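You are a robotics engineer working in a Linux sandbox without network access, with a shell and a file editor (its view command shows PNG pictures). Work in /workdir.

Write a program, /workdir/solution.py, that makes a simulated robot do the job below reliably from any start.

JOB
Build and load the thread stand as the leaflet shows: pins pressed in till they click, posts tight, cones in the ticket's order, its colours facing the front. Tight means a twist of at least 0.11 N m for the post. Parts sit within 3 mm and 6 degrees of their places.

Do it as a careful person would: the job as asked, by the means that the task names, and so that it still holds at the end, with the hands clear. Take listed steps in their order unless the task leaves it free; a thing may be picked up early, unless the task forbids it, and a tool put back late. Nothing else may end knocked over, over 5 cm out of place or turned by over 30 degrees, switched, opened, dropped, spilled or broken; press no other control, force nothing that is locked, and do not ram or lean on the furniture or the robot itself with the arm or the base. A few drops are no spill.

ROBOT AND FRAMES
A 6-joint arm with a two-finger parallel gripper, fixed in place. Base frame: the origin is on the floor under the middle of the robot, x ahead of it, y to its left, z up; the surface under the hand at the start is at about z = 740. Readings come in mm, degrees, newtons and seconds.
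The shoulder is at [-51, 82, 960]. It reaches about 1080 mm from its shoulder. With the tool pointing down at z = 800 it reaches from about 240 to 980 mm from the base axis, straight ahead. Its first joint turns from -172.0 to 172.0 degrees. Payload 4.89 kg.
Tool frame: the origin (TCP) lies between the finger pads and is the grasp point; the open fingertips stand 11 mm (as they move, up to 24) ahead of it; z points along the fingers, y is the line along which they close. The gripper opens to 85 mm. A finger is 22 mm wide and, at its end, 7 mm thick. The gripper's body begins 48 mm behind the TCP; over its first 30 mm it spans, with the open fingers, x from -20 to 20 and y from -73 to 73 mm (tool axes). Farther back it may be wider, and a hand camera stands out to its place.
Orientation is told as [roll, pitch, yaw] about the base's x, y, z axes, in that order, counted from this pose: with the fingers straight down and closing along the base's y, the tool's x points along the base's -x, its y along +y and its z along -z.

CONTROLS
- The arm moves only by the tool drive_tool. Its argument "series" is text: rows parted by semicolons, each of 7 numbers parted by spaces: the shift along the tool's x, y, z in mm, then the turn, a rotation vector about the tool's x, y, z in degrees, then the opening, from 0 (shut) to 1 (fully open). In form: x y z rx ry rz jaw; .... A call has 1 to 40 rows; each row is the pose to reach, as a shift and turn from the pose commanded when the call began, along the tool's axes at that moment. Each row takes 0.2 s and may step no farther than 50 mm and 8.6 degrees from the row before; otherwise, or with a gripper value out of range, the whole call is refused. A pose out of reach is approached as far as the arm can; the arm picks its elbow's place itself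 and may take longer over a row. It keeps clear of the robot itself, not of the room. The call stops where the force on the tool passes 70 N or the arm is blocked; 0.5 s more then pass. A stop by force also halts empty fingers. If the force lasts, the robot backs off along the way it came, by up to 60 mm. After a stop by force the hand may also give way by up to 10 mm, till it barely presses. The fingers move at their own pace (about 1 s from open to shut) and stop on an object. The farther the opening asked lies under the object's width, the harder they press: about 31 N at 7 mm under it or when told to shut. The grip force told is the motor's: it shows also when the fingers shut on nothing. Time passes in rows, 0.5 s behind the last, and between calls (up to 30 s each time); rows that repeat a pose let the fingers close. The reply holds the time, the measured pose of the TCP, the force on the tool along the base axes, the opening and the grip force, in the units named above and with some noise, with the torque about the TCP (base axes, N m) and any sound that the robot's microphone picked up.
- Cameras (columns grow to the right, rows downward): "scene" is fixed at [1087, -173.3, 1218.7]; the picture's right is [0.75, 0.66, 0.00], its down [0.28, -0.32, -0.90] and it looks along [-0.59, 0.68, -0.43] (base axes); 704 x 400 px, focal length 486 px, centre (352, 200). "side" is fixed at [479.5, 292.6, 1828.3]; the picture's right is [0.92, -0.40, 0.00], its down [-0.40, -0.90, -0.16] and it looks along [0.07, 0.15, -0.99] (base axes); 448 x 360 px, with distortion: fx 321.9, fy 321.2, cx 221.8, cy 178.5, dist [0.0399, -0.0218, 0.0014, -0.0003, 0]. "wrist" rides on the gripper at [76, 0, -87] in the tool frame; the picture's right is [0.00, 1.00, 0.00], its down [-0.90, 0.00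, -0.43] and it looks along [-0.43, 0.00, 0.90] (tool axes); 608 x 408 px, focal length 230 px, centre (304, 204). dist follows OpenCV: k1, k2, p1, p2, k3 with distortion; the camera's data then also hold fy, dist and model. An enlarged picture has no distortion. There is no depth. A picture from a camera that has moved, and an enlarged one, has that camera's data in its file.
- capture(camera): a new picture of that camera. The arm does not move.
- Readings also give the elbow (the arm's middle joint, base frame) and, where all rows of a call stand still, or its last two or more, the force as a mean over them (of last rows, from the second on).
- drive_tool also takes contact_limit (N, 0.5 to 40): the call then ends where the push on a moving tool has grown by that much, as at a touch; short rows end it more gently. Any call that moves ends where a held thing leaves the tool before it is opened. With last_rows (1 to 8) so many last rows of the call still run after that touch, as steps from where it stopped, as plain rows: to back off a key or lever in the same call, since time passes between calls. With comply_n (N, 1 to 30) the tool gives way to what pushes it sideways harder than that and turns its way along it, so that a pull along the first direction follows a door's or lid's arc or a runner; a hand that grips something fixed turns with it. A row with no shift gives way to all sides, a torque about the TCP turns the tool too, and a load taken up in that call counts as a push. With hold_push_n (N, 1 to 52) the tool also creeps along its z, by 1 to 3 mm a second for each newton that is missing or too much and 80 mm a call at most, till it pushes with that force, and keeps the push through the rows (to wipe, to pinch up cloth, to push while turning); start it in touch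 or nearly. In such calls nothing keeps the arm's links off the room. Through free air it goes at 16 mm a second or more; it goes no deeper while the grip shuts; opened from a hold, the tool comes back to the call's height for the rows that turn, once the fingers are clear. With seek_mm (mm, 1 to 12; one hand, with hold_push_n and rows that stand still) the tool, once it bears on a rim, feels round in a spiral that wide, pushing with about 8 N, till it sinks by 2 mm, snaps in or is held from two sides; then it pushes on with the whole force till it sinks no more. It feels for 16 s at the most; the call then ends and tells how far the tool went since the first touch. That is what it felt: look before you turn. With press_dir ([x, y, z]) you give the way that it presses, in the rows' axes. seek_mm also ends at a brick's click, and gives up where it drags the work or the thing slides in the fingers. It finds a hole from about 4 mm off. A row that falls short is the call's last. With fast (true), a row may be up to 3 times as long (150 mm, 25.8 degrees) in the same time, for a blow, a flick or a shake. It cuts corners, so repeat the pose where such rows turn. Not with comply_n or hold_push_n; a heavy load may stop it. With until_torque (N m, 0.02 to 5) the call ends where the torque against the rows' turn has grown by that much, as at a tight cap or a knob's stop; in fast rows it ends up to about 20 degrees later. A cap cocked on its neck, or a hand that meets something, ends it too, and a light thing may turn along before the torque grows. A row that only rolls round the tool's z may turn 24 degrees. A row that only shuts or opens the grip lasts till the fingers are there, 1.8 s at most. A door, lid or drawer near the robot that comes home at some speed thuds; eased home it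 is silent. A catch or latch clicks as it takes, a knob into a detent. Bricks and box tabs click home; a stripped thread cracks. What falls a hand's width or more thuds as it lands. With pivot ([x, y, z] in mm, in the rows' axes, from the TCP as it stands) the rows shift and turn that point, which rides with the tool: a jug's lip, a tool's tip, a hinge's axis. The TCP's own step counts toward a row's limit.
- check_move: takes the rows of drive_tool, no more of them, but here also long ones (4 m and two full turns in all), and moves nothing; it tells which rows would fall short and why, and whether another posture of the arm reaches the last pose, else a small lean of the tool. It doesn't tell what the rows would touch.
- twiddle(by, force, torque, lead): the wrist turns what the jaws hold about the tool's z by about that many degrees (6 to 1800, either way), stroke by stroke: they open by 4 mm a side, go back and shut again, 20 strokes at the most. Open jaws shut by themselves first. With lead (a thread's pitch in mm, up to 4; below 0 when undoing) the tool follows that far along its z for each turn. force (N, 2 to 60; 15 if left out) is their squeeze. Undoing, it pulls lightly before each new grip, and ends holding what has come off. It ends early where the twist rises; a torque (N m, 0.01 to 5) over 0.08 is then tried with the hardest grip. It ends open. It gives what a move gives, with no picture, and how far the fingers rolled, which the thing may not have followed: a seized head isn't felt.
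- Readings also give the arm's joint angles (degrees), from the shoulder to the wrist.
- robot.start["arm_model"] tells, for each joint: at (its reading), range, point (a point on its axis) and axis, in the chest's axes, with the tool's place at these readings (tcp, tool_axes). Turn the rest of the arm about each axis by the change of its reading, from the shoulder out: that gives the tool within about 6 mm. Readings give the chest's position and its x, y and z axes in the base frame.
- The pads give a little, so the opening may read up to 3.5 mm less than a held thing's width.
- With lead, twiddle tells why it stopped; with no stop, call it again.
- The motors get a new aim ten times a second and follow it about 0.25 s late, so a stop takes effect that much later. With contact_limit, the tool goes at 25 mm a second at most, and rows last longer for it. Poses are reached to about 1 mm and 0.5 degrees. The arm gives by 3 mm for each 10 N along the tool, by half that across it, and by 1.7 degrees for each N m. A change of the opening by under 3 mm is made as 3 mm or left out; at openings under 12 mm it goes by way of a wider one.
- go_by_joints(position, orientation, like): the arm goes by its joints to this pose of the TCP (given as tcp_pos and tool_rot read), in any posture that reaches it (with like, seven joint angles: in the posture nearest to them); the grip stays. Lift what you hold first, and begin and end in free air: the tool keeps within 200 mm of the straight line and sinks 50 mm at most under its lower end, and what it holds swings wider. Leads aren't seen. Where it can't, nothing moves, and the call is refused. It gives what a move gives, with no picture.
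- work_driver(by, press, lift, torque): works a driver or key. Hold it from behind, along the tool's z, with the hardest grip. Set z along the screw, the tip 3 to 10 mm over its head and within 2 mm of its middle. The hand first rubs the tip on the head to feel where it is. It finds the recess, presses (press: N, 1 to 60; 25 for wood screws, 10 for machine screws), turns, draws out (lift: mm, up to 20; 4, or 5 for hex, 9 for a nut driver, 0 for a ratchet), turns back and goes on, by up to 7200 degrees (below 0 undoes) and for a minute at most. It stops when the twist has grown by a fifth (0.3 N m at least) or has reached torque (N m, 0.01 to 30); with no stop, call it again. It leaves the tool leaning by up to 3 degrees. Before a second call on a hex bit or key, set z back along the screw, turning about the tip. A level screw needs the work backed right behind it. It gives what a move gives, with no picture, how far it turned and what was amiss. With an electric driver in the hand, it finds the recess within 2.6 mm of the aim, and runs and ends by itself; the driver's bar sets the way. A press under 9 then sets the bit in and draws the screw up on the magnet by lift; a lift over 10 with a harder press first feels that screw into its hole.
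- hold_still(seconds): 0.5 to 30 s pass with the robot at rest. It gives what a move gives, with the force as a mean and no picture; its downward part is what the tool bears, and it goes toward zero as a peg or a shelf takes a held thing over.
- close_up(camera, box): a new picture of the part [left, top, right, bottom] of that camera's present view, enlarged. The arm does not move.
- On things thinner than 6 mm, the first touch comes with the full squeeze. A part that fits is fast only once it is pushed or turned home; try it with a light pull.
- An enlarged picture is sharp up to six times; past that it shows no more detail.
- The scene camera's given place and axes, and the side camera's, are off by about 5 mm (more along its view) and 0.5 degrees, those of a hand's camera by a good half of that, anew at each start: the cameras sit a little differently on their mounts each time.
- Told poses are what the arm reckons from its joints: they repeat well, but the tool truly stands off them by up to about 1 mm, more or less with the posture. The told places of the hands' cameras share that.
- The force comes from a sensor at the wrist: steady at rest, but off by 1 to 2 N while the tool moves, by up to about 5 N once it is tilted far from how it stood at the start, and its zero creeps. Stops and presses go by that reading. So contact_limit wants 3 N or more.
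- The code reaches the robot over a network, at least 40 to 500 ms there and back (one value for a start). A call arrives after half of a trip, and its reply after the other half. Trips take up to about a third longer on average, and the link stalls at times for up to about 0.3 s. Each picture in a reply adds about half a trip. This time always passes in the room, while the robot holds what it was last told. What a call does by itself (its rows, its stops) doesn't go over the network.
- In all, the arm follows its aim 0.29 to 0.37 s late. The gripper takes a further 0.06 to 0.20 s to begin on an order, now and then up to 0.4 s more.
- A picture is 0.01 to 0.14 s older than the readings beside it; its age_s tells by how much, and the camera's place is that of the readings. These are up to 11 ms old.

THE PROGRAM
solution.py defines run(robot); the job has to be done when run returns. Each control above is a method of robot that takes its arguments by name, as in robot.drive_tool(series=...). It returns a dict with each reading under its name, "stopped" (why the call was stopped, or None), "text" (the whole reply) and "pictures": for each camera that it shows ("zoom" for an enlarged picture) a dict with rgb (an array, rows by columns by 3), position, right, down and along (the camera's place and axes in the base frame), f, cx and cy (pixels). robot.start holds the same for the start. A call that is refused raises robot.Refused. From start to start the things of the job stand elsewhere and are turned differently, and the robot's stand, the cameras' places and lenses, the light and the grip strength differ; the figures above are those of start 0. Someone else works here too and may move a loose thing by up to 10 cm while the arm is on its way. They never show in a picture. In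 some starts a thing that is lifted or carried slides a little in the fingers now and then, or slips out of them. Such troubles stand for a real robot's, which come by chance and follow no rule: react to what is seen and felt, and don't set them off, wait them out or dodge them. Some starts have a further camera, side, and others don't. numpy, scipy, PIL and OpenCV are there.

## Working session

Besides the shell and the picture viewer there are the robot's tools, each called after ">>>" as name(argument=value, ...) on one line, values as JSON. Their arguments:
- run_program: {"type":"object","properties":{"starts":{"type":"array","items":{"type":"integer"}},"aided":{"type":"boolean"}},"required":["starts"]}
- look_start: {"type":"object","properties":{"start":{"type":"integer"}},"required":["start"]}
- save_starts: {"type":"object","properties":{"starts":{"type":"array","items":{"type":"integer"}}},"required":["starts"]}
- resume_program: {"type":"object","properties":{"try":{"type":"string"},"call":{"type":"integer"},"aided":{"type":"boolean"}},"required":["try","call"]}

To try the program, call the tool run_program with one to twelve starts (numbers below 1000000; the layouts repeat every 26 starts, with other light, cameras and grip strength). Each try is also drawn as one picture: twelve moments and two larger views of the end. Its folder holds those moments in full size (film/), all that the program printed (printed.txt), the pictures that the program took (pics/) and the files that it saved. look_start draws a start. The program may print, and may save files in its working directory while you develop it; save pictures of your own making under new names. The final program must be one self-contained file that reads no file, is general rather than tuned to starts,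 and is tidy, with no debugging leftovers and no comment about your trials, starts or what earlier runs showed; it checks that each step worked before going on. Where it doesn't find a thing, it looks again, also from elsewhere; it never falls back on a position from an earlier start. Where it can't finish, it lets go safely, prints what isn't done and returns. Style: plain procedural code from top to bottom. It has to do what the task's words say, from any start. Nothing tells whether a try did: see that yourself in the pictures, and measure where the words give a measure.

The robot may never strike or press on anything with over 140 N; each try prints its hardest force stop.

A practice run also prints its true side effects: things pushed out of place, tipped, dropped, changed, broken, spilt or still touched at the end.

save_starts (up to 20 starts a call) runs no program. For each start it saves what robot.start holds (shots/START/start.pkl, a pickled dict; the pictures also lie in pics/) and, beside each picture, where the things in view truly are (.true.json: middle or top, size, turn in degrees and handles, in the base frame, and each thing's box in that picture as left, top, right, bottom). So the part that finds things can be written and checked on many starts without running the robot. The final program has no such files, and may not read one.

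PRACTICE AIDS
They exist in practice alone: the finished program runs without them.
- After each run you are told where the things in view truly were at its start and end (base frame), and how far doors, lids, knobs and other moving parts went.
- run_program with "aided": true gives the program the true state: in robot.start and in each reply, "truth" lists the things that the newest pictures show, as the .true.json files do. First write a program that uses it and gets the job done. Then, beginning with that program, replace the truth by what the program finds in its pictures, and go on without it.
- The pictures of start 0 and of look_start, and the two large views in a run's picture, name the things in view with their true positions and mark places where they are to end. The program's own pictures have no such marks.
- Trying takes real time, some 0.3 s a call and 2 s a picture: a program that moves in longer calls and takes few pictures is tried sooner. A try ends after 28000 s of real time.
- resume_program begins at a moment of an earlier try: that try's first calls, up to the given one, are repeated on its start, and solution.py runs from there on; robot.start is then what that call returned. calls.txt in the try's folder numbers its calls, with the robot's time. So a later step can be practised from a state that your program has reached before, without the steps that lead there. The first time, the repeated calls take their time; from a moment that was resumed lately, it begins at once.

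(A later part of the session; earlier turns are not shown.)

View /tmp/a.png

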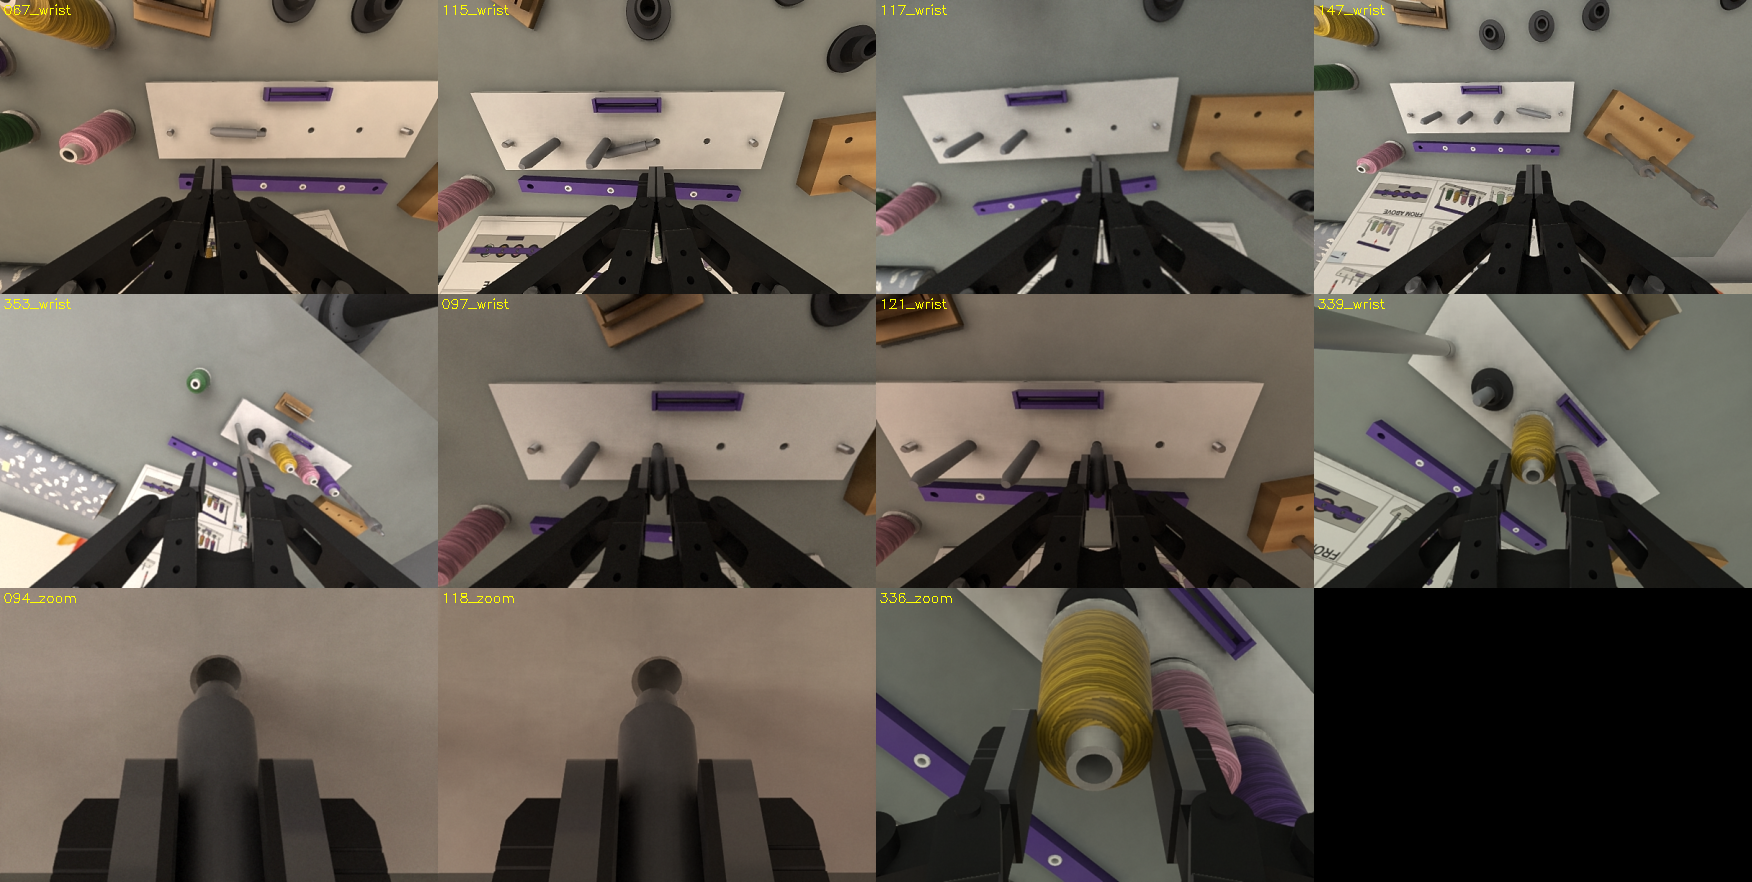

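```bash
cd /workdir && ls && wc -l src/*.py && cat src/a_core.py
```

```text
build.py
dev
m.py
mont.py
pics
pr.sh
runs
shots
solution.py
src
start0
tab.py
  212 src/a_core.py
   90 src/b_models.py
  152 src/c_detect.py
  107 src/d_world.py
  151 src/e_motion.py
   93 src/f_survey.py
  190 src/g_handle.py
  139 src/h_steps.py
   28 src/z_debug.py
 1162 total
"""Builds and loads the thread stand: pins, posts, cone seats, cones, guide rail, ticket."""
from types import SimpleNamespace

import cv2
import numpy as np
from scipy.optimize import least_squares, linear_sum_assignment
from scipy.spatial.transform import Rotation

TABLE = 740.0

# What the program knows: the robot's last reply and aim, the camera's mount, the things.
state = SimpleNamespace()


class Trouble(Exception):
    """A step did not work out."""


# ---------------------------------------------------------------- poses (4 x 4, mm)

def shift(x=0.0, y=0.0, z=0.0):
    pose = np.eye(4)
    pose[:3, 3] = x, y, z
    return pose


def turn(x=0.0, y=0.0, z=0.0):
    pose = np.eye(4)
    pose[:3, :3] = Rotation.from_rotvec([x, y, z], degrees=True).as_matrix()
    return pose


def twist(six):
    return shift(*six[:3]) @ turn(*six[3:])


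def untwist(pose):
    return np.r_[pose[:3, 3], Rotation.from_matrix(pose[:3, :3]).as_rotvec(degrees=True)]


def inverse(pose):
    return np.linalg.inv(pose)


def apply(pose, points):
    return np.asarray(points, float) @ pose[:3, :3].T + pose[:3, 3]


def heading(vector):
    return np.degrees(np.arctan2(vector[1], vector[0]))


def wrap(angle):
    return (angle + 180) % 360 - 180


def apart(a, b):
    return np.hypot(*(a[:2, 3] - b[:2, 3]))


# ---------------------------------------------------------------- pictures

def develop(shot, mount):
    told = shift(*shot["position"])
    told[:3, :3] = np.column_stack([shot["right"], shot["down"], shot["along"]])
    return dict(told=told, eye=told @ mount, f=shot["f"], centre=np.array([shot["cx"], shot["cy"]]) - 0.5,
                log=np.log(shot["rgb"].astype(np.float32) + 20), clear=np.ones(shot["rgb"].shape[:2], np.float32))


def project(pic, points):
    local = apply(inverse(pic["eye"]), points)
    return pic["centre"] + pic["f"] * local[..., :2] / np.maximum(local[..., 2:], 1.0)


def sample(image, pixels):
    """The image at these pixels; NaN outside of it."""
    grid = pixels.reshape(-1, pixels.shape[-2], 2).astype(np.float32)
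    values = np.concatenate([cv2.remap(image, grid[i:i + 30000], None, cv2.INTER_LINEAR, borderValue=(np.nan,) * 3)
                             for i in range(0, len(grid), 30000)])
    return values.reshape(pixels.shape[:-1] + image.shape[2:])


# ---------------------------------------------------------------- edge models
# A model is an array of edge samples: point, tangent, and by how much the log colour
# on the tangent's left (the inside of a ring or outline) exceeds that on its right.
# A contrast of zero stands for an edge of either sense, as on shiny metal.

def edge_rows(points, tangents, contrast):
    return np.hstack([points, np.broadcast_to(tangents, points.shape), np.broadcast_to(contrast, points.shape)])


def line(a, b, contrast, count=8):
    a, b = np.array(a, float), np.array(b, float)
    return edge_rows(a + np.outer((np.arange(count) + 0.5) / count, b - a), (b - a) / np.linalg.norm(b - a), contrast)


def ring(radius, z, contrast, count=20, x=0.0, y=0.0, facing=0.0, span=360.0):
    a = np.radians(facing + span * ((np.arange(count) + 0.5) / count - 0.5))
    points = np.column_stack([x + radius * np.cos(a), y + radius * np.sin(a), 0 * a + z])
    return edge_rows(points, np.column_stack([-np.sin(a), np.cos(a), 0 * a]), contrast)


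def flanks(eye, r0, z0, r1, z1, contrast, count=8, x=0.0, y=0.0):
    """The two sides of an upright round body, as seen from eye."""
    facing = np.arctan2(eye[1] - y, eye[0] - x)
    level = r0 + (r1 - r0) * (eye[2] - z0) / (z1 - z0)
    spread = np.arccos(np.clip(level / max(np.hypot(eye[0] - x, eye[1] - y), 1.0), -0.9, 0.9))
    ends = [[(x + r * np.cos(a), y + r * np.sin(a), z) for r, z in ((r0, z0), (r1, z1))]
            for a in (facing + spread, facing - spread)]
    return np.vstack([line(*ends[0], contrast, count), line(*ends[1][::-1], contrast, count)])


def outline(eye, x0, x1, y0, y1, top, foot, contrast, pitch=10.0):
    """A box's outline: sides that face the eye count at the height foot, the others at top."""
    sides = [((x0, y0), (x1, y0), eye[1] < y0), ((x1, y0), (x1, y1), eye[0] > x1),
             ((x1, y1), (x0, y1), eye[1] > y1), ((x0, y1), (x0, y0), eye[0] < x0)]
    return np.vstack([line((*a, foot if near else top), (*b, foot if near else top), contrast,
                           int(np.clip(np.hypot(b[0] - a[0], b[1] - a[1]) / pitch, 6, 16))) for a, b, near in sides])


def moved_model(model, pose):
    """The model of a thing that stands at this pose in another frame."""
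    def edges(eye):
        rows = model(apply(inverse(pose), eye))
        return np.hstack([apply(pose, rows[:, :3]), rows[:, 3:6] @ pose[:3, :3].T, rows[:, 6:]])
    return edges


def lay_out(pic, model, pose):
    """A model's points, their pixels, the edges' normals in the picture, and the contrasts."""
    rows = model(apply(inverse(pose), pic["eye"][:3, 3]))
    pixels = project(pic, apply(pose, rows[:, :3]))
    along = project(pic, apply(pose, rows[:, :3] + 0.1 * rows[:, 3:6])) - pixels
    normals = along[:, ::-1] * [1, -1] / np.maximum(np.linalg.norm(along, axis=1, keepdims=True), 1e-9)
    return rows[:, :3], pixels, normals, rows[:, 6:]


def strength(image, pixels, normals, contrast, width):
    """The colour step across each edge sample, as a share of the step expected."""
    step = np.nan_to_num(sample(image, pixels + width * normals) - sample(image, pixels - width * normals))
    size = (contrast ** 2).sum(-1)
    return np.where(size > 0, (step * contrast).sum(-1) / np.maximum(size, 1e-9), np.linalg.norm(step, axis=-1) / 0.2)


def agreement(image, pixels, normals, contrast, width):
    return np.clip(strength(image, pixels, normals, contrast, width), -1, 1)


def pixel_size(pic, pose):
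    return max(apply(inverse(pic["eye"]), pose[:3, 3])[2], 60.0) / pic["f"]


def search(pic, model, pose, reach, swing=0.0, step=1.0):
    """The best match among poses up to reach mm and swing degrees from this one, in its own plane."""
    width = max(1.2, step / pixel_size(pic, pose))
    image = cv2.GaussianBlur(pic["log"], (0, 0), 0.5 * width)
    ticks = np.arange(-reach, reach + step / 2, step)
    offsets = np.array([(x, y, 0) for x in ticks for y in ticks])
    extent = np.linalg.norm(lay_out(pic, model, pose)[0][:, :2], axis=1).max()
    best = (-1.0, pose)
    for angle in np.linspace(-swing, swing, 1 + 2 * int(np.ceil(np.radians(swing) * extent / step / 1.5))):
        turned = pose @ turn(z=angle)
        points, _, normals, contrast = lay_out(pic, model, turned)
        scores = agreement(image, project(pic, apply(turned, points + offsets[:, None])), normals, contrast, width).mean(1)
        if scores.max() > best[0]:
            best = (scores.max(), turned @ shift(*offsets[scores.argmax()]))
    return best[1], best[0]


def snap(pic, model, pose, reach):
    """Model points with the edge pixels found within reach mm of them, their normals and weights."""
    points, pixels, normals, contrast = lay_out(pic, model, pose)
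    half = max(2.0, reach / pixel_size(pic, pose))
    ticks = np.arange(-half, half + 0.1, 0.25)
    image = cv2.GaussianBlur(pic["log"], (0, 0), 0.8)
    slope = strength(image, pixels + ticks[:, None, None] * normals, normals, contrast, 1.0)
    peak = slope.argmax(0)
    weights = np.clip(slope.max(0) * 1.5, 0, 1) * (peak > 0) * (peak < len(ticks) - 1) * (sample(pic["clear"], pixels) > 0.5)
    return points, pixels + ticks[peak, None] * normals, normals, weights


def refine(pics, model, pose, slack, reach=1.5):
    """Fit a pose to the edges. slack: how far it may shift and turn along its own six axes."""
    slack = np.array(slack, float)
    free = np.flatnonzero(slack)
    change = np.zeros(6)

    def misfit(values):
        change[free] = values
        moved = pose @ twist(change)
        return np.concatenate([weights * ((project(pic, apply(moved, points)) - pixels) * normals).sum(1)
                               for pic, (points, pixels, normals, weights) in zip(pics, found)] + [values / slack[free]])

    for near in (reach, reach / 2, reach / 3):
        found = [snap(pic, model, pose @ twist(change), near) for pic in pics]
        change[free] = least_squares(misfit, change[free].copy(), loss="soft_l1", f_scale=0.5).x
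    return pose @ twist(change)


def match(pic, model, pose):
    """The share of a model's edges that the picture shows at this pose; hidden ones count less."""
    _, pixels, normals, contrast = lay_out(pic, model, pose)
    width = max(1.5, 0.6 / pixel_size(pic, pose))
    shown = sample(pic["clear"], pixels) > 0.5
    scores = agreement(cv2.GaussianBlur(pic["log"], (0, 0), 0.5 * width), pixels, normals, contrast, width)
    return scores[shown].sum() / (shown.sum() + 0.3 * (~shown).sum())


def fit(pic, model, pose, reach, swing=0.0, step=1.0):
    pose, _ = search(pic, model, pose, reach, swing, step)
    pose = refine([pic], model, pose, (5, 5, 0, 0, 0, swing), 1.5 * step)
    return pose, match(pic, model, pose)
```

```bash
cd /workdir && cat src/b_models.py src/c_detect.py
```

```text
# ---------------------------------------------------------------- the things of the job
# A thing's origin is the middle of its foot, its -y side is its front. The base's origin
# lies on its top, amid the holes.

BRIGHT = np.array([0.2, 0.2, 0.2])
WOOD = np.array([0.25, 0.05, -0.15])
PURPLE = np.array([-0.15, -0.35, 0.05])
STEEL = np.array([-0.15, 0.0, 0.2])
EITHER = np.zeros(3)

BASE_HEIGHT = 20.0
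HOLES = (-93.0, -31.0, 31.0, 93.0)
STUDS = (-148.0, 148.0)
SLOT = -46.0
HOLDER_PINS = [shift(x, -30, 14) for x in (75, 25, -25, -75)]
HOLDER_POSTS = [shift(x, 30, 4) for x in (60, -60)]
LEAFLET_LEAN = 30.0


def hole_edges(eye):
    return ring(3.9, -0.8, -1.5 * BRIGHT, 16)


def base_edges(eye):
    return np.vstack([outline(eye, -170, 170, -58, 40, 0, 0, BRIGHT),
                      outline(eye, -35.6, 35.6, SLOT - 7, SLOT + 7, 14, 0, 2 * PURPLE - BRIGHT)])


def holder_edges(eye):
    return outline(eye, -100, 100, -52, 52, 26, 26, WOOD)


def stand_edges(eye):
    return outline(eye, -40, 40, -20, 20, 8, 8, WOOD, 6)


def leaflet_edges(eye):
    up = np.array([0, np.sin(np.radians(LEAFLET_LEAN)), np.cos(np.radians(LEAFLET_LEAN))])
    left, right = np.array([-215, 0, 1.0]), np.array([215, 0, 1.0])
    return np.vstack([line(left, right, BRIGHT, 24), line(right, right + 120 * up, BRIGHT), line(left + 120 * up, left, BRIGHT)])


def pin_edges(eye):
    return np.vstack([ring(3, 69, EITHER, 10), flanks(eye, 6, 14, 6, 58, STEEL), ring(6, 12, STEEL, 8, facing=heading(eye), span=170)])


def post_edges(eye):
    return np.vstack([ring(2.2, 165, EITHER, 10), ring(10.8, 149, EITHER, 20), flanks(eye, 7, 30, 7, 120, EITHER)])


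def seat_edges(eye):
    return np.vstack([ring(22, 0, -BRIGHT, 12, facing=heading(eye), span=170), ring(22, 4, -BRIGHT, 12, facing=heading(eye) + 180, span=170),
                      ring(6.8, 22, -0.3 * BRIGHT, 8)])


def cone_edges(eye):
    return np.vstack([ring(5, 85, -2 * BRIGHT, 12), ring(8, 85, BRIGHT, 12), flanks(eye, 22, 6, 17.7, 70, EITHER, 6)])


def rail_edges(eye):
    return np.vstack([outline(eye, -163, 163, -11, 11, 12, 0, PURPLE)] + [ring(5.5, 12.5, BRIGHT - PURPLE, 8, x) for x in HOLES])


# ---------------------------------------------------------------- the hand's shape

def beads(a, b, radius):
    """Spheres (x, y, z, radius) that fill a rod from a to b."""
    count = 1 + int(np.ceil(np.linalg.norm(np.subtract(b, a)) / radius / 1.3))
    return [(*point, radius) for point in np.linspace(a, b, count)]


def finger_beads(opening):
    angle = np.arctan2(37, 44) - np.arcsin((opening / 2 - 5.7) / np.hypot(37, 44))
    c, s = np.cos(angle), np.sin(angle)
    knuckle = np.array([opening / 2 + 7.5, -77 + 37 * s + 44 * c])
    elbow = np.array([30.6 + 31.5 * c + 6.1 * s, -83 + 31.5 * s - 6.1 * c])
    heel = knuckle + [18, -6.5]
    links = [(knuckle + [-3.7, 41], knuckle + [-3.7, 10], 3.7, 11), (knuckle + [1, 36], knuckle, 4, 8), (knuckle, heel, 6, 13.5),
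             (heel, elbow, 6, 10), (elbow, (30.6, -83), 6, 10), (knuckle, (13.2, -77), 6, 19.5)]
    return np.array([bead for a, b, radius, half in links for x in (radius - half, half - radius) for side in (-1, 1)
                     for bead in beads((x, side * a[0], a[1]), (x, side * b[0], b[1]), radius)])


BODY_BEADS = np.array(beads((0, 0, -112), (0, 0, -190), 39) + beads((0, 0, -210), (0, 0, -250), 55)
                      + beads((0, -22, -85), (0, 22, -85), 21) + beads((0, -10, -66), (0, 10, -66), 18)
                      + beads((84, 0, -98), (38, 0, -122), 18) + beads((-42, 0, -92), (-42, 0, -108), 21))


def hand_beads(opening):
    return np.vstack([finger_beads(opening), BODY_BEADS])
# ---------------------------------------------------------------- finding things in wide pictures

CELL = 2.0
CAMERA = shift(76, 0, -87) @ turn(y=-25.47) @ turn(z=90)


def cover_hand(pic, opening):
    """Notes which pixels show the room and not the hand."""
    clear = np.ones(pic["log"].shape[:2], np.uint8)
    for bead in np.vstack([finger_beads(opening), [(0, 0, -66, 20), (0, -15, -66, 20), (0, 15, -66, 20)]]):
        local = apply(inverse(CAMERA), bead[:3])
        if local[2] > 20:
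            middle = pic["centre"] + pic["f"] * local[:2] / local[2]
            size = pic["f"] * (bead[3] + 2) * np.linalg.norm(local) / local[2] ** 2
            cv2.circle(clear, tuple(int(v) for v in middle), int(size), 0, -1)
    pic["clear"] = clear.astype(np.float32)


def in_view(pic, points):
    """Whether the picture shows these places well: steeply from above and not behind the hand."""
    away = points - pic["eye"][:3, 3]
    steep = np.linalg.norm(away[..., :2], axis=-1) < -1.2 * away[..., 2]
    return steep & (sample(pic["clear"], project(pic, points)) > 0.99)


def plan_view(pic, z):
    """The picture laid flat on the level z: each cell's place, colour against the table's, and validity."""
    ticks = np.arange(-1.2, 1.2, CELL / (pic["eye"][2, 3] - TABLE)) * (pic["eye"][2, 3] - TABLE)
    x, y = np.meshgrid(ticks + pic["eye"][0, 3], ticks + pic["eye"][1, 3])
    places = np.dstack([x, y, 0 * x + z])
    valid = in_view(pic, places)
    colours = np.nan_to_num(sample(pic["log"], project(pic, places)))
    if "table" not in pic:
        shown = colours[valid]
        pic["table"] = np.median(shown[shown.mean(1) < np.percentile(shown.mean(1), 70)], axis=0)
    return places, (colours - pic["table"]) * valid[..., None], valid


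def is_white(tint):
    return (tint.min(-1) > 0.25) & (np.ptp(tint, axis=-1) < 0.3)


def is_wood(tint):
    return (tint[..., 0] - tint[..., 1] > 0.15) & (tint[..., 1] - tint[..., 2] > 0.1) & (tint[..., 1] - tint[..., 2] < 0.62)


def is_purple(tint):
    return (tint[..., 2] - tint[..., 1] > 0.28) & (tint[..., 0] - tint[..., 1] > 0.08)


def is_black(tint):
    return (tint.max(-1) < -0.3) & (np.ptp(tint, axis=-1) < 0.25)


def peaks(scores, least, spacing):
    """Rows and columns of the local maxima over least, best first."""
    scores, found = scores.copy(), []
    while scores.max() > least and len(found) < 8:
        row, column = np.unravel_index(scores.argmax(), scores.shape)
        found.append((row, column))
        cv2.circle(scores, (int(column), int(row)), int(spacing / CELL), -1.0, -1)
    return found


def disc_mean(image, outer, inner=-1.0):
    ticks = np.arange(-int(outer / CELL) - 1, int(outer / CELL) + 2) * CELL
    radius = np.hypot(*np.meshgrid(ticks, ticks))
    kernel = ((radius <= outer) & (radius > inner)).astype(np.float32)
    return cv2.filter2D(image.astype(np.float32), -1, kernel / kernel.sum())


def find_boxes(pic, colour, z, length, width, least):
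    """Rough poses of rectangles of this colour and size on the level z."""
    places, tint, _ = plan_view(pic, z)
    mask = colour(tint).astype(np.float32)
    size = len(mask)
    inner = (int(length / CELL) | 1, int(width / CELL) | 1)
    outer = (inner[0] + 8, inner[1] + 8)
    rim = np.prod(outer) / np.prod(inner)
    best, angles = np.zeros_like(mask), np.zeros_like(mask)
    for angle in np.arange(0, 180, 3.0 if length > 300 else 6.0):
        rotation = cv2.getRotationMatrix2D((size / 2, size / 2), angle, 1)
        turned = cv2.warpAffine(mask, rotation, (size, size))
        within = cv2.blur(turned, inner)
        scores = within - (rim * cv2.blur(turned, outer) - within) / (rim - 1)
        scores = cv2.warpAffine(scores, rotation, (size, size), flags=cv2.WARP_INVERSE_MAP | cv2.INTER_LINEAR)
        angles[scores > best] = angle
        best = np.maximum(best, scores)
    return [shift(*places[cell][:2], TABLE) @ turn(z=angles[cell]) for cell in peaks(best, least, length / 2)]


def find_bases(pic):
    return [shift(z=BASE_HEIGHT) @ pose @ turn(z=way) @ shift(y=9)
            for pose in find_boxes(pic, is_white, TABLE + BASE_HEIGHT, 340, 98, 0.45) for way in (0, 180)]


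def find_holders(pic):
    return find_boxes(pic, is_wood, TABLE + 26, 200, 104, 0.45)


def find_stands(pic):
    return find_boxes(pic, is_wood, TABLE + 8, 80, 40, 0.35)


def find_rails(pic):
    return find_boxes(pic, is_purple, TABLE + 9, 326, 24, 0.45)


def find_seats(pic):
    places, tint, _ = plan_view(pic, TABLE + 4)
    black = is_black(tint)
    return [shift(*places[cell][:2], TABLE) for cell in peaks(disc_mean(black, 21) - disc_mean(black, 32, 25), 0.5, 35)]


def find_cones(pic):
    places, tint, _ = plan_view(pic, TABLE + 85)
    light = tint.min(-1)
    tube = disc_mean(light, 8, 5)
    scores = np.minimum(tube - disc_mean(light, 3), tube - disc_mean(light, 15, 10)) * (disc_mean(np.ptp(tint, axis=-1), 17, 10) > 0.15)
    return [shift(*places[cell][:2], TABLE) for cell in peaks(scores, 0.15, 35)]


def find_leaflets(pic):
    return [search(pic, leaflet_edges, pose_of(one("base")) @ shift(0, 240, -BASE_HEIGHT), 180, 40, 6.0)[0]]


# kind: how many there are, rough finder, edge model, search swing in degrees, least match
KINDS = {"base": (1, find_bases, base_edges, 3, 0.74),
         "leaflet": (1, find_leaflets, leaflet_edges, 3, 0.5),
         "holder": (1, find_holders, holder_edges, 5, 0.62),
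         "stand": (1, find_stands, stand_edges, 8, 0.62),
         "rail": (1, find_rails, rail_edges, 3, 0.7),
         "seat": (4, find_seats, seat_edges, 0, 0.7),
         "cone": (4, find_cones, cone_edges, 0, 0.68)}


def chroma(colour):
    """A colour for comparing: its hue and saturation count more than its lightness."""
    return colour - 0.6 * colour.mean()


def thread_colour(pic, pose):
    points = np.vstack([ring(radius, 73, EITHER)[:, :3] for radius in (11, 13, 15)])
    return chroma(np.nanmedian(sample(pic["log"], project(pic, apply(pose, points))), axis=0) - pic["table"])


def detect(pic, kind):
    """The things of this kind that a wide picture shows."""
    _, finder, model, swing, least = KINDS[kind]
    fits = [fit(pic, model, pose, 10 if swing else 6, swing, 2.0) for pose in finder(pic)]
    return [dict(kind=kind, on=None, pose=pose, match=score, colour=thread_colour(pic, pose) if kind == "cone" else None)
            for pose, score in fits if score > least]
```

```bash
cd /workdir && cat src/d_world.py src/e_motion.py src/f_survey.py
```

```text
# ---------------------------------------------------------------- the things as known, and the room they leave
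# A thing is a dict: its kind, what it is on (None for the table), and its pose there.

def rod(radius, z0, z1, x=0.0):
    return shift(x=x, z=(z0 + z1) / 2), (radius, radius, (z1 - z0) / 2), radius


def block(half_x, half_y, z0, z1, y=0.0):
    return shift(y=y, z=(z0 + z1) / 2), (half_x, half_y, (z1 - z0) / 2), 0.0


SOLIDS = {"base": [block(170, 49, -20, 0, -9), block(36, 7, 0, 14, SLOT), rod(4, 0, 12, STUDS[0]), rod(4, 0, 12, STUDS[1])],
          "leaflet": [(turn(x=-LEAFLET_LEAN) @ shift(0, 20, 150), (217, 22, 152), 0.0), block(217, 70, 0, 90, 125)],
          "holder": [block(100, 52, 0, 26)],
          "stand": [block(40, 20, 0, 8), block(36, 7, 0, 22)],
          "ticket": [block(30, 1, 0, 48)],
          "rail": [block(163, 11, 0, 12)],
          "pin": [rod(6, 0, 69)],
          "post": [rod(7, 0, 150), rod(11, 132, 149), rod(4, 149, 165)],
          "seat": [rod(22, 0, 5), rod(12.5, 0, 22)],
          "cone": [rod(23.5, 0, 8), rod(22, 0, 35), rod(20, 0, 73), rod(9, 0, 85)]}

CARRIED = {"pin": beads((0, 0, 5), (0, 0, 63), 6),
           "post": beads((0, 0, 6), (0, 0, 158), 7),
           "seat": [(*row[:3], 6) for row in ring(16, 4, EITHER, 12)],
           "cone": [(*row[:3], 7) for row in ring(17, 5, EITHER, 12)] + beads((0, 0, 22), (0, 0, 60), 21),
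           "rail": beads((-154, 0, 8), (154, 0, 8), 11),
           "ticket": beads((-27, 0, 3), (27, 0, 3), 3) + beads((-27, 0, 45), (27, 0, 45), 3)}


def pose_of(thing):
    return thing["pose"] if thing["on"] is None else pose_of(thing["on"]) @ thing["pose"]


def one(kind):
    return next((thing for thing in state.things if thing["kind"] == kind), None)


def installed(kind):
    return [thing for thing in state.things if thing["kind"] == kind and thing["on"] is one("base")]


def waiting(kind):
    return [thing for thing in state.things if thing["kind"] == kind and thing["on"] is not one("base")]


def forget(thing):
    state.things = [other for other in state.things if other is not thing]


def distance(solid, pose, points):
    place, half, rounding = solid
    beyond = np.abs(apply(inverse(pose @ place), points)) - half
    flat = beyond[:, :2] + rounding
    flat = np.linalg.norm(np.maximum(flat, 0), axis=1) + np.minimum(flat.max(1), 0) - rounding
    return np.hypot(np.maximum(flat, 0), np.maximum(beyond[:, 2], 0)) + np.minimum(np.maximum(flat, beyond[:, 2]), 0)


def clearance(poses, spheres, ignore=()):
    """The least room left between these spheres of the hand, at these poses, and the things."""
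    points = np.vstack([apply(pose, spheres[:, :3]) for pose in poses])
    radii = np.tile(spheres[:, 3], len(poses))
    least = (points[:, 2] - radii).min() - TABLE + 8
    for thing in state.things:
        if not any(thing is other for other in ignore):
            for solid in SOLIDS[thing["kind"]]:
                least = min(least, (distance(solid, pose_of(thing), points) - radii).min())
    return least


def moving_beads(opening):
    """The hand with what it holds."""
    if state.held is None:
        return hand_beads(opening)
    part = np.array(CARRIED[state.held["kind"]])
    return np.vstack([hand_beads(opening), np.column_stack([apply(state.held["pose"], part[:, :3]), part[:, 3]])])


def on_base(pose):
    x, y, _ = apply(inverse(pose_of(one("base"))), pose[:3, 3])
    return abs(x) < 175 and -63 < y < 45


def take_stock(pics, kinds):
    """Brings the known things up to date with these wide pictures."""
    for kind in kinds:
        room = KINDS[kind][0] - (len(installed(kind)) if kind != "base" else 0) - (state.held is not None and state.held["kind"] == kind)
        old = [thing for thing in state.things if thing["kind"] == kind and thing["on"] is None]
        found = []
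        for new in sorted((new for pic in pics if room for new in detect(pic, kind)), key=lambda new: -new["match"]):
            if (kind == "base" or not on_base(new["pose"])) and all(apart(new["pose"], other["pose"]) > 30 for other in found):
                found.append(new)
        found = found[:room]
        missed = [thing for thing in old if all(apart(thing["pose"], new["pose"]) > 30 for new in found)]
        missed.sort(key=lambda thing: any(in_view(pic, thing["pose"][None, :3, 3])[0] for pic in pics))
        if KINDS[kind][0] == 1 and old and found:
            renew(old[0], found[0]["pose"])
        else:
            state.things = [thing for thing in state.things if not any(thing is other for other in old)]
            state.things += found + missed[:room - len(found)]


def renew(thing, pose):
    """Gives a known thing a newly seen pose, keeping which side is its front."""
    if thing["kind"] not in ("base", "leaflet") and pose[:3, 0] @ thing["pose"][:3, 0] < 0:
        pose = pose @ turn(z=180)
    thing["pose"] = pose
# ---------------------------------------------------------------- moving the arm

FIRST_AXIS = np.array([60.0, 0.0])
DOWN = turn(y=180)


def hand_pose(point, yaw, lean=0.0):
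    """Fingers down at this point; a lean swings them away from the camera's side."""
    return shift(*point) @ turn(z=yaw) @ DOWN @ turn(y=-lean)


def raised(pose, by):
    return shift(z=by) @ pose


def arm_strain(pose):
    """How far the arm is stretched for this pose, and its last joint's angle."""
    wrist = pose[:3, 3] - 242 * pose[:3, 2] - [*FIRST_AXIS, state.shoulder]
    first = np.arctan2(wrist[1], wrist[0]) - np.arcsin(min(1.0, 134 / np.hypot(*wrist[:2])))
    across = np.array([-np.sin(first), np.cos(first), 0])
    inward = np.cross(across, pose[:3, 2])
    inward /= np.linalg.norm(inward)
    return np.linalg.norm(wrist + 100 * inward - 134 * across), heading([inward @ pose[:3, 0], -inward @ pose[:3, 1]])


def reachable(pose):
    stretch, last = arm_strain(pose)
    return stretch < 800 and abs(last) < 155


def within_reach(pose):
    while arm_strain(pose)[0] > 804:
        inward = FIRST_AXIS - pose[:2, 3]
        pose = shift(*inward * 2 / np.linalg.norm(inward)) @ pose
    return pose


def unfold(pose):
    """A hand pose as place, yaw (counted so that the last joint keeps to its range) and swing."""
    _, _, z, w = Rotation.from_matrix((pose @ DOWN)[:3, :3]).as_quat()
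    middle = heading(pose[:2, 3] - FIRST_AXIS) - 12
    yaw = middle + wrap(2 * heading([w, z]) - middle)
    return np.r_[pose[:3, 3], yaw, untwist(turn(z=-yaw) @ pose @ DOWN)[3:5]]


def between(a, b, step=30.0):
    """Poses that lead straight from a to b, a row apart."""
    a, b = unfold(a), unfold(b)
    count = int(np.ceil(max(np.linalg.norm((b - a)[:3]) / step, np.linalg.norm((b - a)[3:]) / 8, 0.01)))
    return [shift(*v[:3]) @ turn(z=v[3]) @ turn(*v[4:]) @ DOWN for v in np.linspace(a, b, count + 1)[1:]]


def hand_now():
    return shift(*state.reply["tcp_pos"]) @ turn(z=state.reply["tool_rot"][2]) @ turn(y=state.reply["tool_rot"][1]) \
        @ turn(x=state.reply["tool_rot"][0]) @ DOWN


def call(control, **arguments):
    try:
        state.reply = {**state.reply, **getattr(state.robot, control)(**arguments)}
    except state.robot.Refused as refusal:
        raise Trouble(f"the robot refused a call: {refusal}") from None
    state.sounds += [line for line in state.reply["text"].splitlines() if line.startswith("heard")]
    dbg_call(control, arguments)  #D
    return state.reply


def drive(poses, **options):
    """Drives through these poses and tells why the arm stopped short, if it did."""
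    while poses:
        rows = [np.r_[untwist(inverse(state.aim) @ pose), state.opening / 85] for pose in poses[:40]]
        count = next((i for i, row in enumerate(rows) if np.linalg.norm(row[3:6]) > 160), len(rows))
        reply = call("drive_tool", series="; ".join(" ".join(f"{v:.3f}" for v in row) for row in rows[:count]), **options)
        state.aim, poses = poses[count - 1], poses[count:]
        if reply["stopped"] or "hold_push_n" in options:
            state.aim = hand_now()
            return reply["stopped"]
    error = untwist(inverse(state.aim) @ hand_now())
    if np.linalg.norm(state.reply["force"]) < 4:
        state.aim = state.aim @ twist(error * (1.0 if np.abs(error).max() > 2 else 0.3))
    return None


def glide(poses):
    """Drives through free air."""
    stopped = drive(poses + poses[-1:] * 2)
    if stopped:
        raise Trouble(f"the arm was stopped: {stopped}")


def move(goal, step=30.0):
    glide(between(state.aim, goal, step))


def feel(goal, limit=4.0, step=4.0):
    """Moves gently toward the goal and ends at a touch; tells whether there was one."""
    return drive(between(state.aim, goal, step) + [goal], contact_limit=limit) is not None


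def set_opening(opening):
    state.opening = opening
    return drive([state.aim])


def travel(goal, opening=None):
    """Goes straight up, across at the lowest height with room to spare, and straight down."""
    start = state.aim
    opening = state.opening if opening is None else opening
    spheres = np.vstack([moving_beads(state.opening), finger_beads(opening)])
    for z in np.arange(max(start[2, 3], goal[2, 3]), 1250, 15):
        tops = [raised(pose, z - pose[2, 3]) for pose in (start, goal)]
        across = [within_reach(pose) for pose in tops[:1] + between(*tops)]
        if clearance(across, spheres) > 22:
            break
    if z > start[2, 3] + 1:
        glide([within_reach(pose) for pose in between(start, tops[0], 20)])
    state.opening = opening
    glide(across[1:])
    if z > goal[2, 3] + 1:
        glide([within_reach(pose) for pose in between(tops[1], goal, 20)])


# ---------------------------------------------------------------- looking

def wide_picture():
    pic = develop(call("capture", camera="wrist")["pictures"]["wrist"], state.mount)
    cover_hand(pic, state.reply["grip_width"])
    dbg_pic(pic)  #D
    return pic


def close_picture(points, margin=12.0):
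    """An enlarged picture that takes in these points."""
    lens = state.robot.start["pictures"]["wrist"]
    camera = dict(eye=hand_now() @ CAMERA @ state.mount, f=lens["f"], centre=np.array([lens["cx"], lens["cy"]]))
    pixels = project(camera, np.atleast_2d(points))
    size = 2 * camera["centre"]
    share = np.clip(((np.ptp(pixels, axis=0) + 2 * margin / pixel_size(camera, shift(*np.atleast_2d(points)[0]))) / size).max(), 1 / 6, 0.98)
    middle = np.clip((pixels.min(0) + pixels.max(0)) / 2, size * share / 2, size * (1 - share / 2))
    box = [int(round(v)) for v in (*(middle - size * share / 2), *(middle + size * share / 2))]
    pic = develop(call("close_up", camera="wrist", box=box)["pictures"]["zoom"], state.mount)
    cover_hand(pic, state.reply["grip_width"])
    dbg_pic(pic)  #D
    return pic


def look_down(point, yaw, z=1050.0):
    """A wide picture from above this point."""
    pose = hand_pose((*point[:2], z), yaw)
    travel(within_reach(pose @ shift(x=-30)), 85.0 if state.held is None else None)
    return wide_picture()
# ---------------------------------------------------------------- getting to know the bench

def base_pose():
    return pose_of(one("base"))


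def base_yaw():
    """The hand's yaw that has the camera on the base's front side."""
    return heading(base_pose()[:2, 1])


def find_base():
    """Sweeps the bench, beginning where the scene camera looks."""
    scene = state.robot.start["pictures"]["scene"]
    middle = scene["position"] + scene["along"] * (TABLE - scene["position"][2]) / scene["along"][2]
    for radius in (680, 520):
        for offset in (0, -22, 22, -44, 44, -66):
            azimuth = np.clip(heading(middle[:2] - FIRST_AXIS) + offset, -60, 100)
            take_stock([look_down(apply(shift(*FIRST_AXIS) @ turn(z=azimuth), (radius, 0, 0)), azimuth, 1090)], ["base"])
            if one("base"):
                return
    raise Trouble("the base was not found")


def all_found():
    return all(sum(thing["kind"] == kind for thing in state.things) == KINDS[kind][0] for kind in KINDS)


def survey():
    """Looks over the bench round the base, and from further places while things are missing."""
    loose = [kind for kind in KINDS if kind not in ("base", "leaflet")]
    pics = [look_down(apply(base_pose(), (u, v, 0)), base_yaw())
            for u, v in ((0, 90), (350, 60), (330, -130), (0, -130), (-400, -130), (-380, 90))]
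    take_stock(pics[:1], ["leaflet"])
    take_stock(pics, loose)
    for u, v, twisted in ((-480, 240, 60), (-220, 220, -60), (-600, -20, 60), (-200, -260, 60), (200, -260, -60),
                          (520, -60, -60), (250, 200, 60), (0, 160, 90)):
        if not all_found():
            pics.append(look_down(apply(base_pose(), (u, v, 0)), base_yaw() + twisted, 1070))
            take_stock(pics[-1:], loose + ["leaflet"] * (one("leaflet") is None))
    return pics


def fill_holder(pics):
    """Notes the pins and posts in the holder, and the ticket in its stand."""
    holder, stand = one("holder"), one("stand")
    if holder is None or stand is None:
        raise Trouble("the holder or the ticket's stand was not found")
    holder["pose"] = max((holder["pose"] @ turn(z=way) for way in (0, 180)),
                         key=lambda pose: sum(match(pic, pin_edges, pose @ place) for pic in pics for place in HOLDER_PINS))
    state.things += [dict(kind="pin", on=holder, pose=place) for place in HOLDER_PINS]
    state.things += [dict(kind="post", on=holder, pose=place) for place in HOLDER_POSTS]
    state.things.append(dict(kind="ticket", on=stand, pose=shift(z=8)))


def calibrate():
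    """Finds how the wrist camera really sits, from the base's holes seen from several sides."""
    sightings = []
    for u, height, twisted in ((-110, 190, -45), (0, 190, -90), (0, 80, -90), (0, 80, 0), (0, 300, 0), (0, 190, 90), (0, 80, 90), (110, 190, 45)):
        pose = hand_pose(apply(base_pose(), (u, 0, height)), base_yaw() + twisted)
        if not reachable(pose) or clearance([pose], hand_beads(85)) < 25:
            continue
        travel(pose, 85.0)
        pic = close_picture(apply(base_pose(), [(x, 0, 0) for x in HOLES]), 25)
        guess, _ = search(pic, lambda eye: np.vstack([ring(3.9, -0.8, -1.5 * BRIGHT, 12, x) for x in HOLES]), base_pose(), 14, 2, 1.0)
        for x in HOLES:
            hole, score = fit(pic, hole_edges, guess @ shift(x), 3, 0, 0.6)
            if score > 0.8:
                sightings.append((pic, x, project(pic, hole[:3, 3])))
    if len(sightings) < 12:
        raise Trouble("the base's holes were not seen well enough")

    def misfit(values):
        base = base_pose() @ twist([*values[6:8], 0, 0, 0, values[8]])
        errors = [(project(dict(pic, eye=pic["told"] @ twist(values[:6])), apply(base, (x, 0, 0))) - pixel) * pixel_size(pic, base)
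                  for pic, x, pixel in sightings]
        return np.r_[np.concatenate(errors), values[:6] / [25, 25, 25, 3, 3, 3]]

    values = least_squares(misfit, np.zeros(9), loss="soft_l1", f_scale=0.3).x
    dbg("calib", len(sightings), values, np.std(misfit(values)))  #D
    state.mount = twist(values[:6])
    one("base")["pose"] = base_pose() @ twist([*values[6:8], 0, 0, 0, values[8]])


def get_bearings():
    find_base()
    pics = survey()
    fill_holder(pics)
    calibrate()
    for pic in pics:
        pic["eye"] = pic["told"] @ state.mount
    take_stock(pics, [kind for kind in KINDS if kind not in ("base", "leaflet")])
    dbg_world()  #D
```

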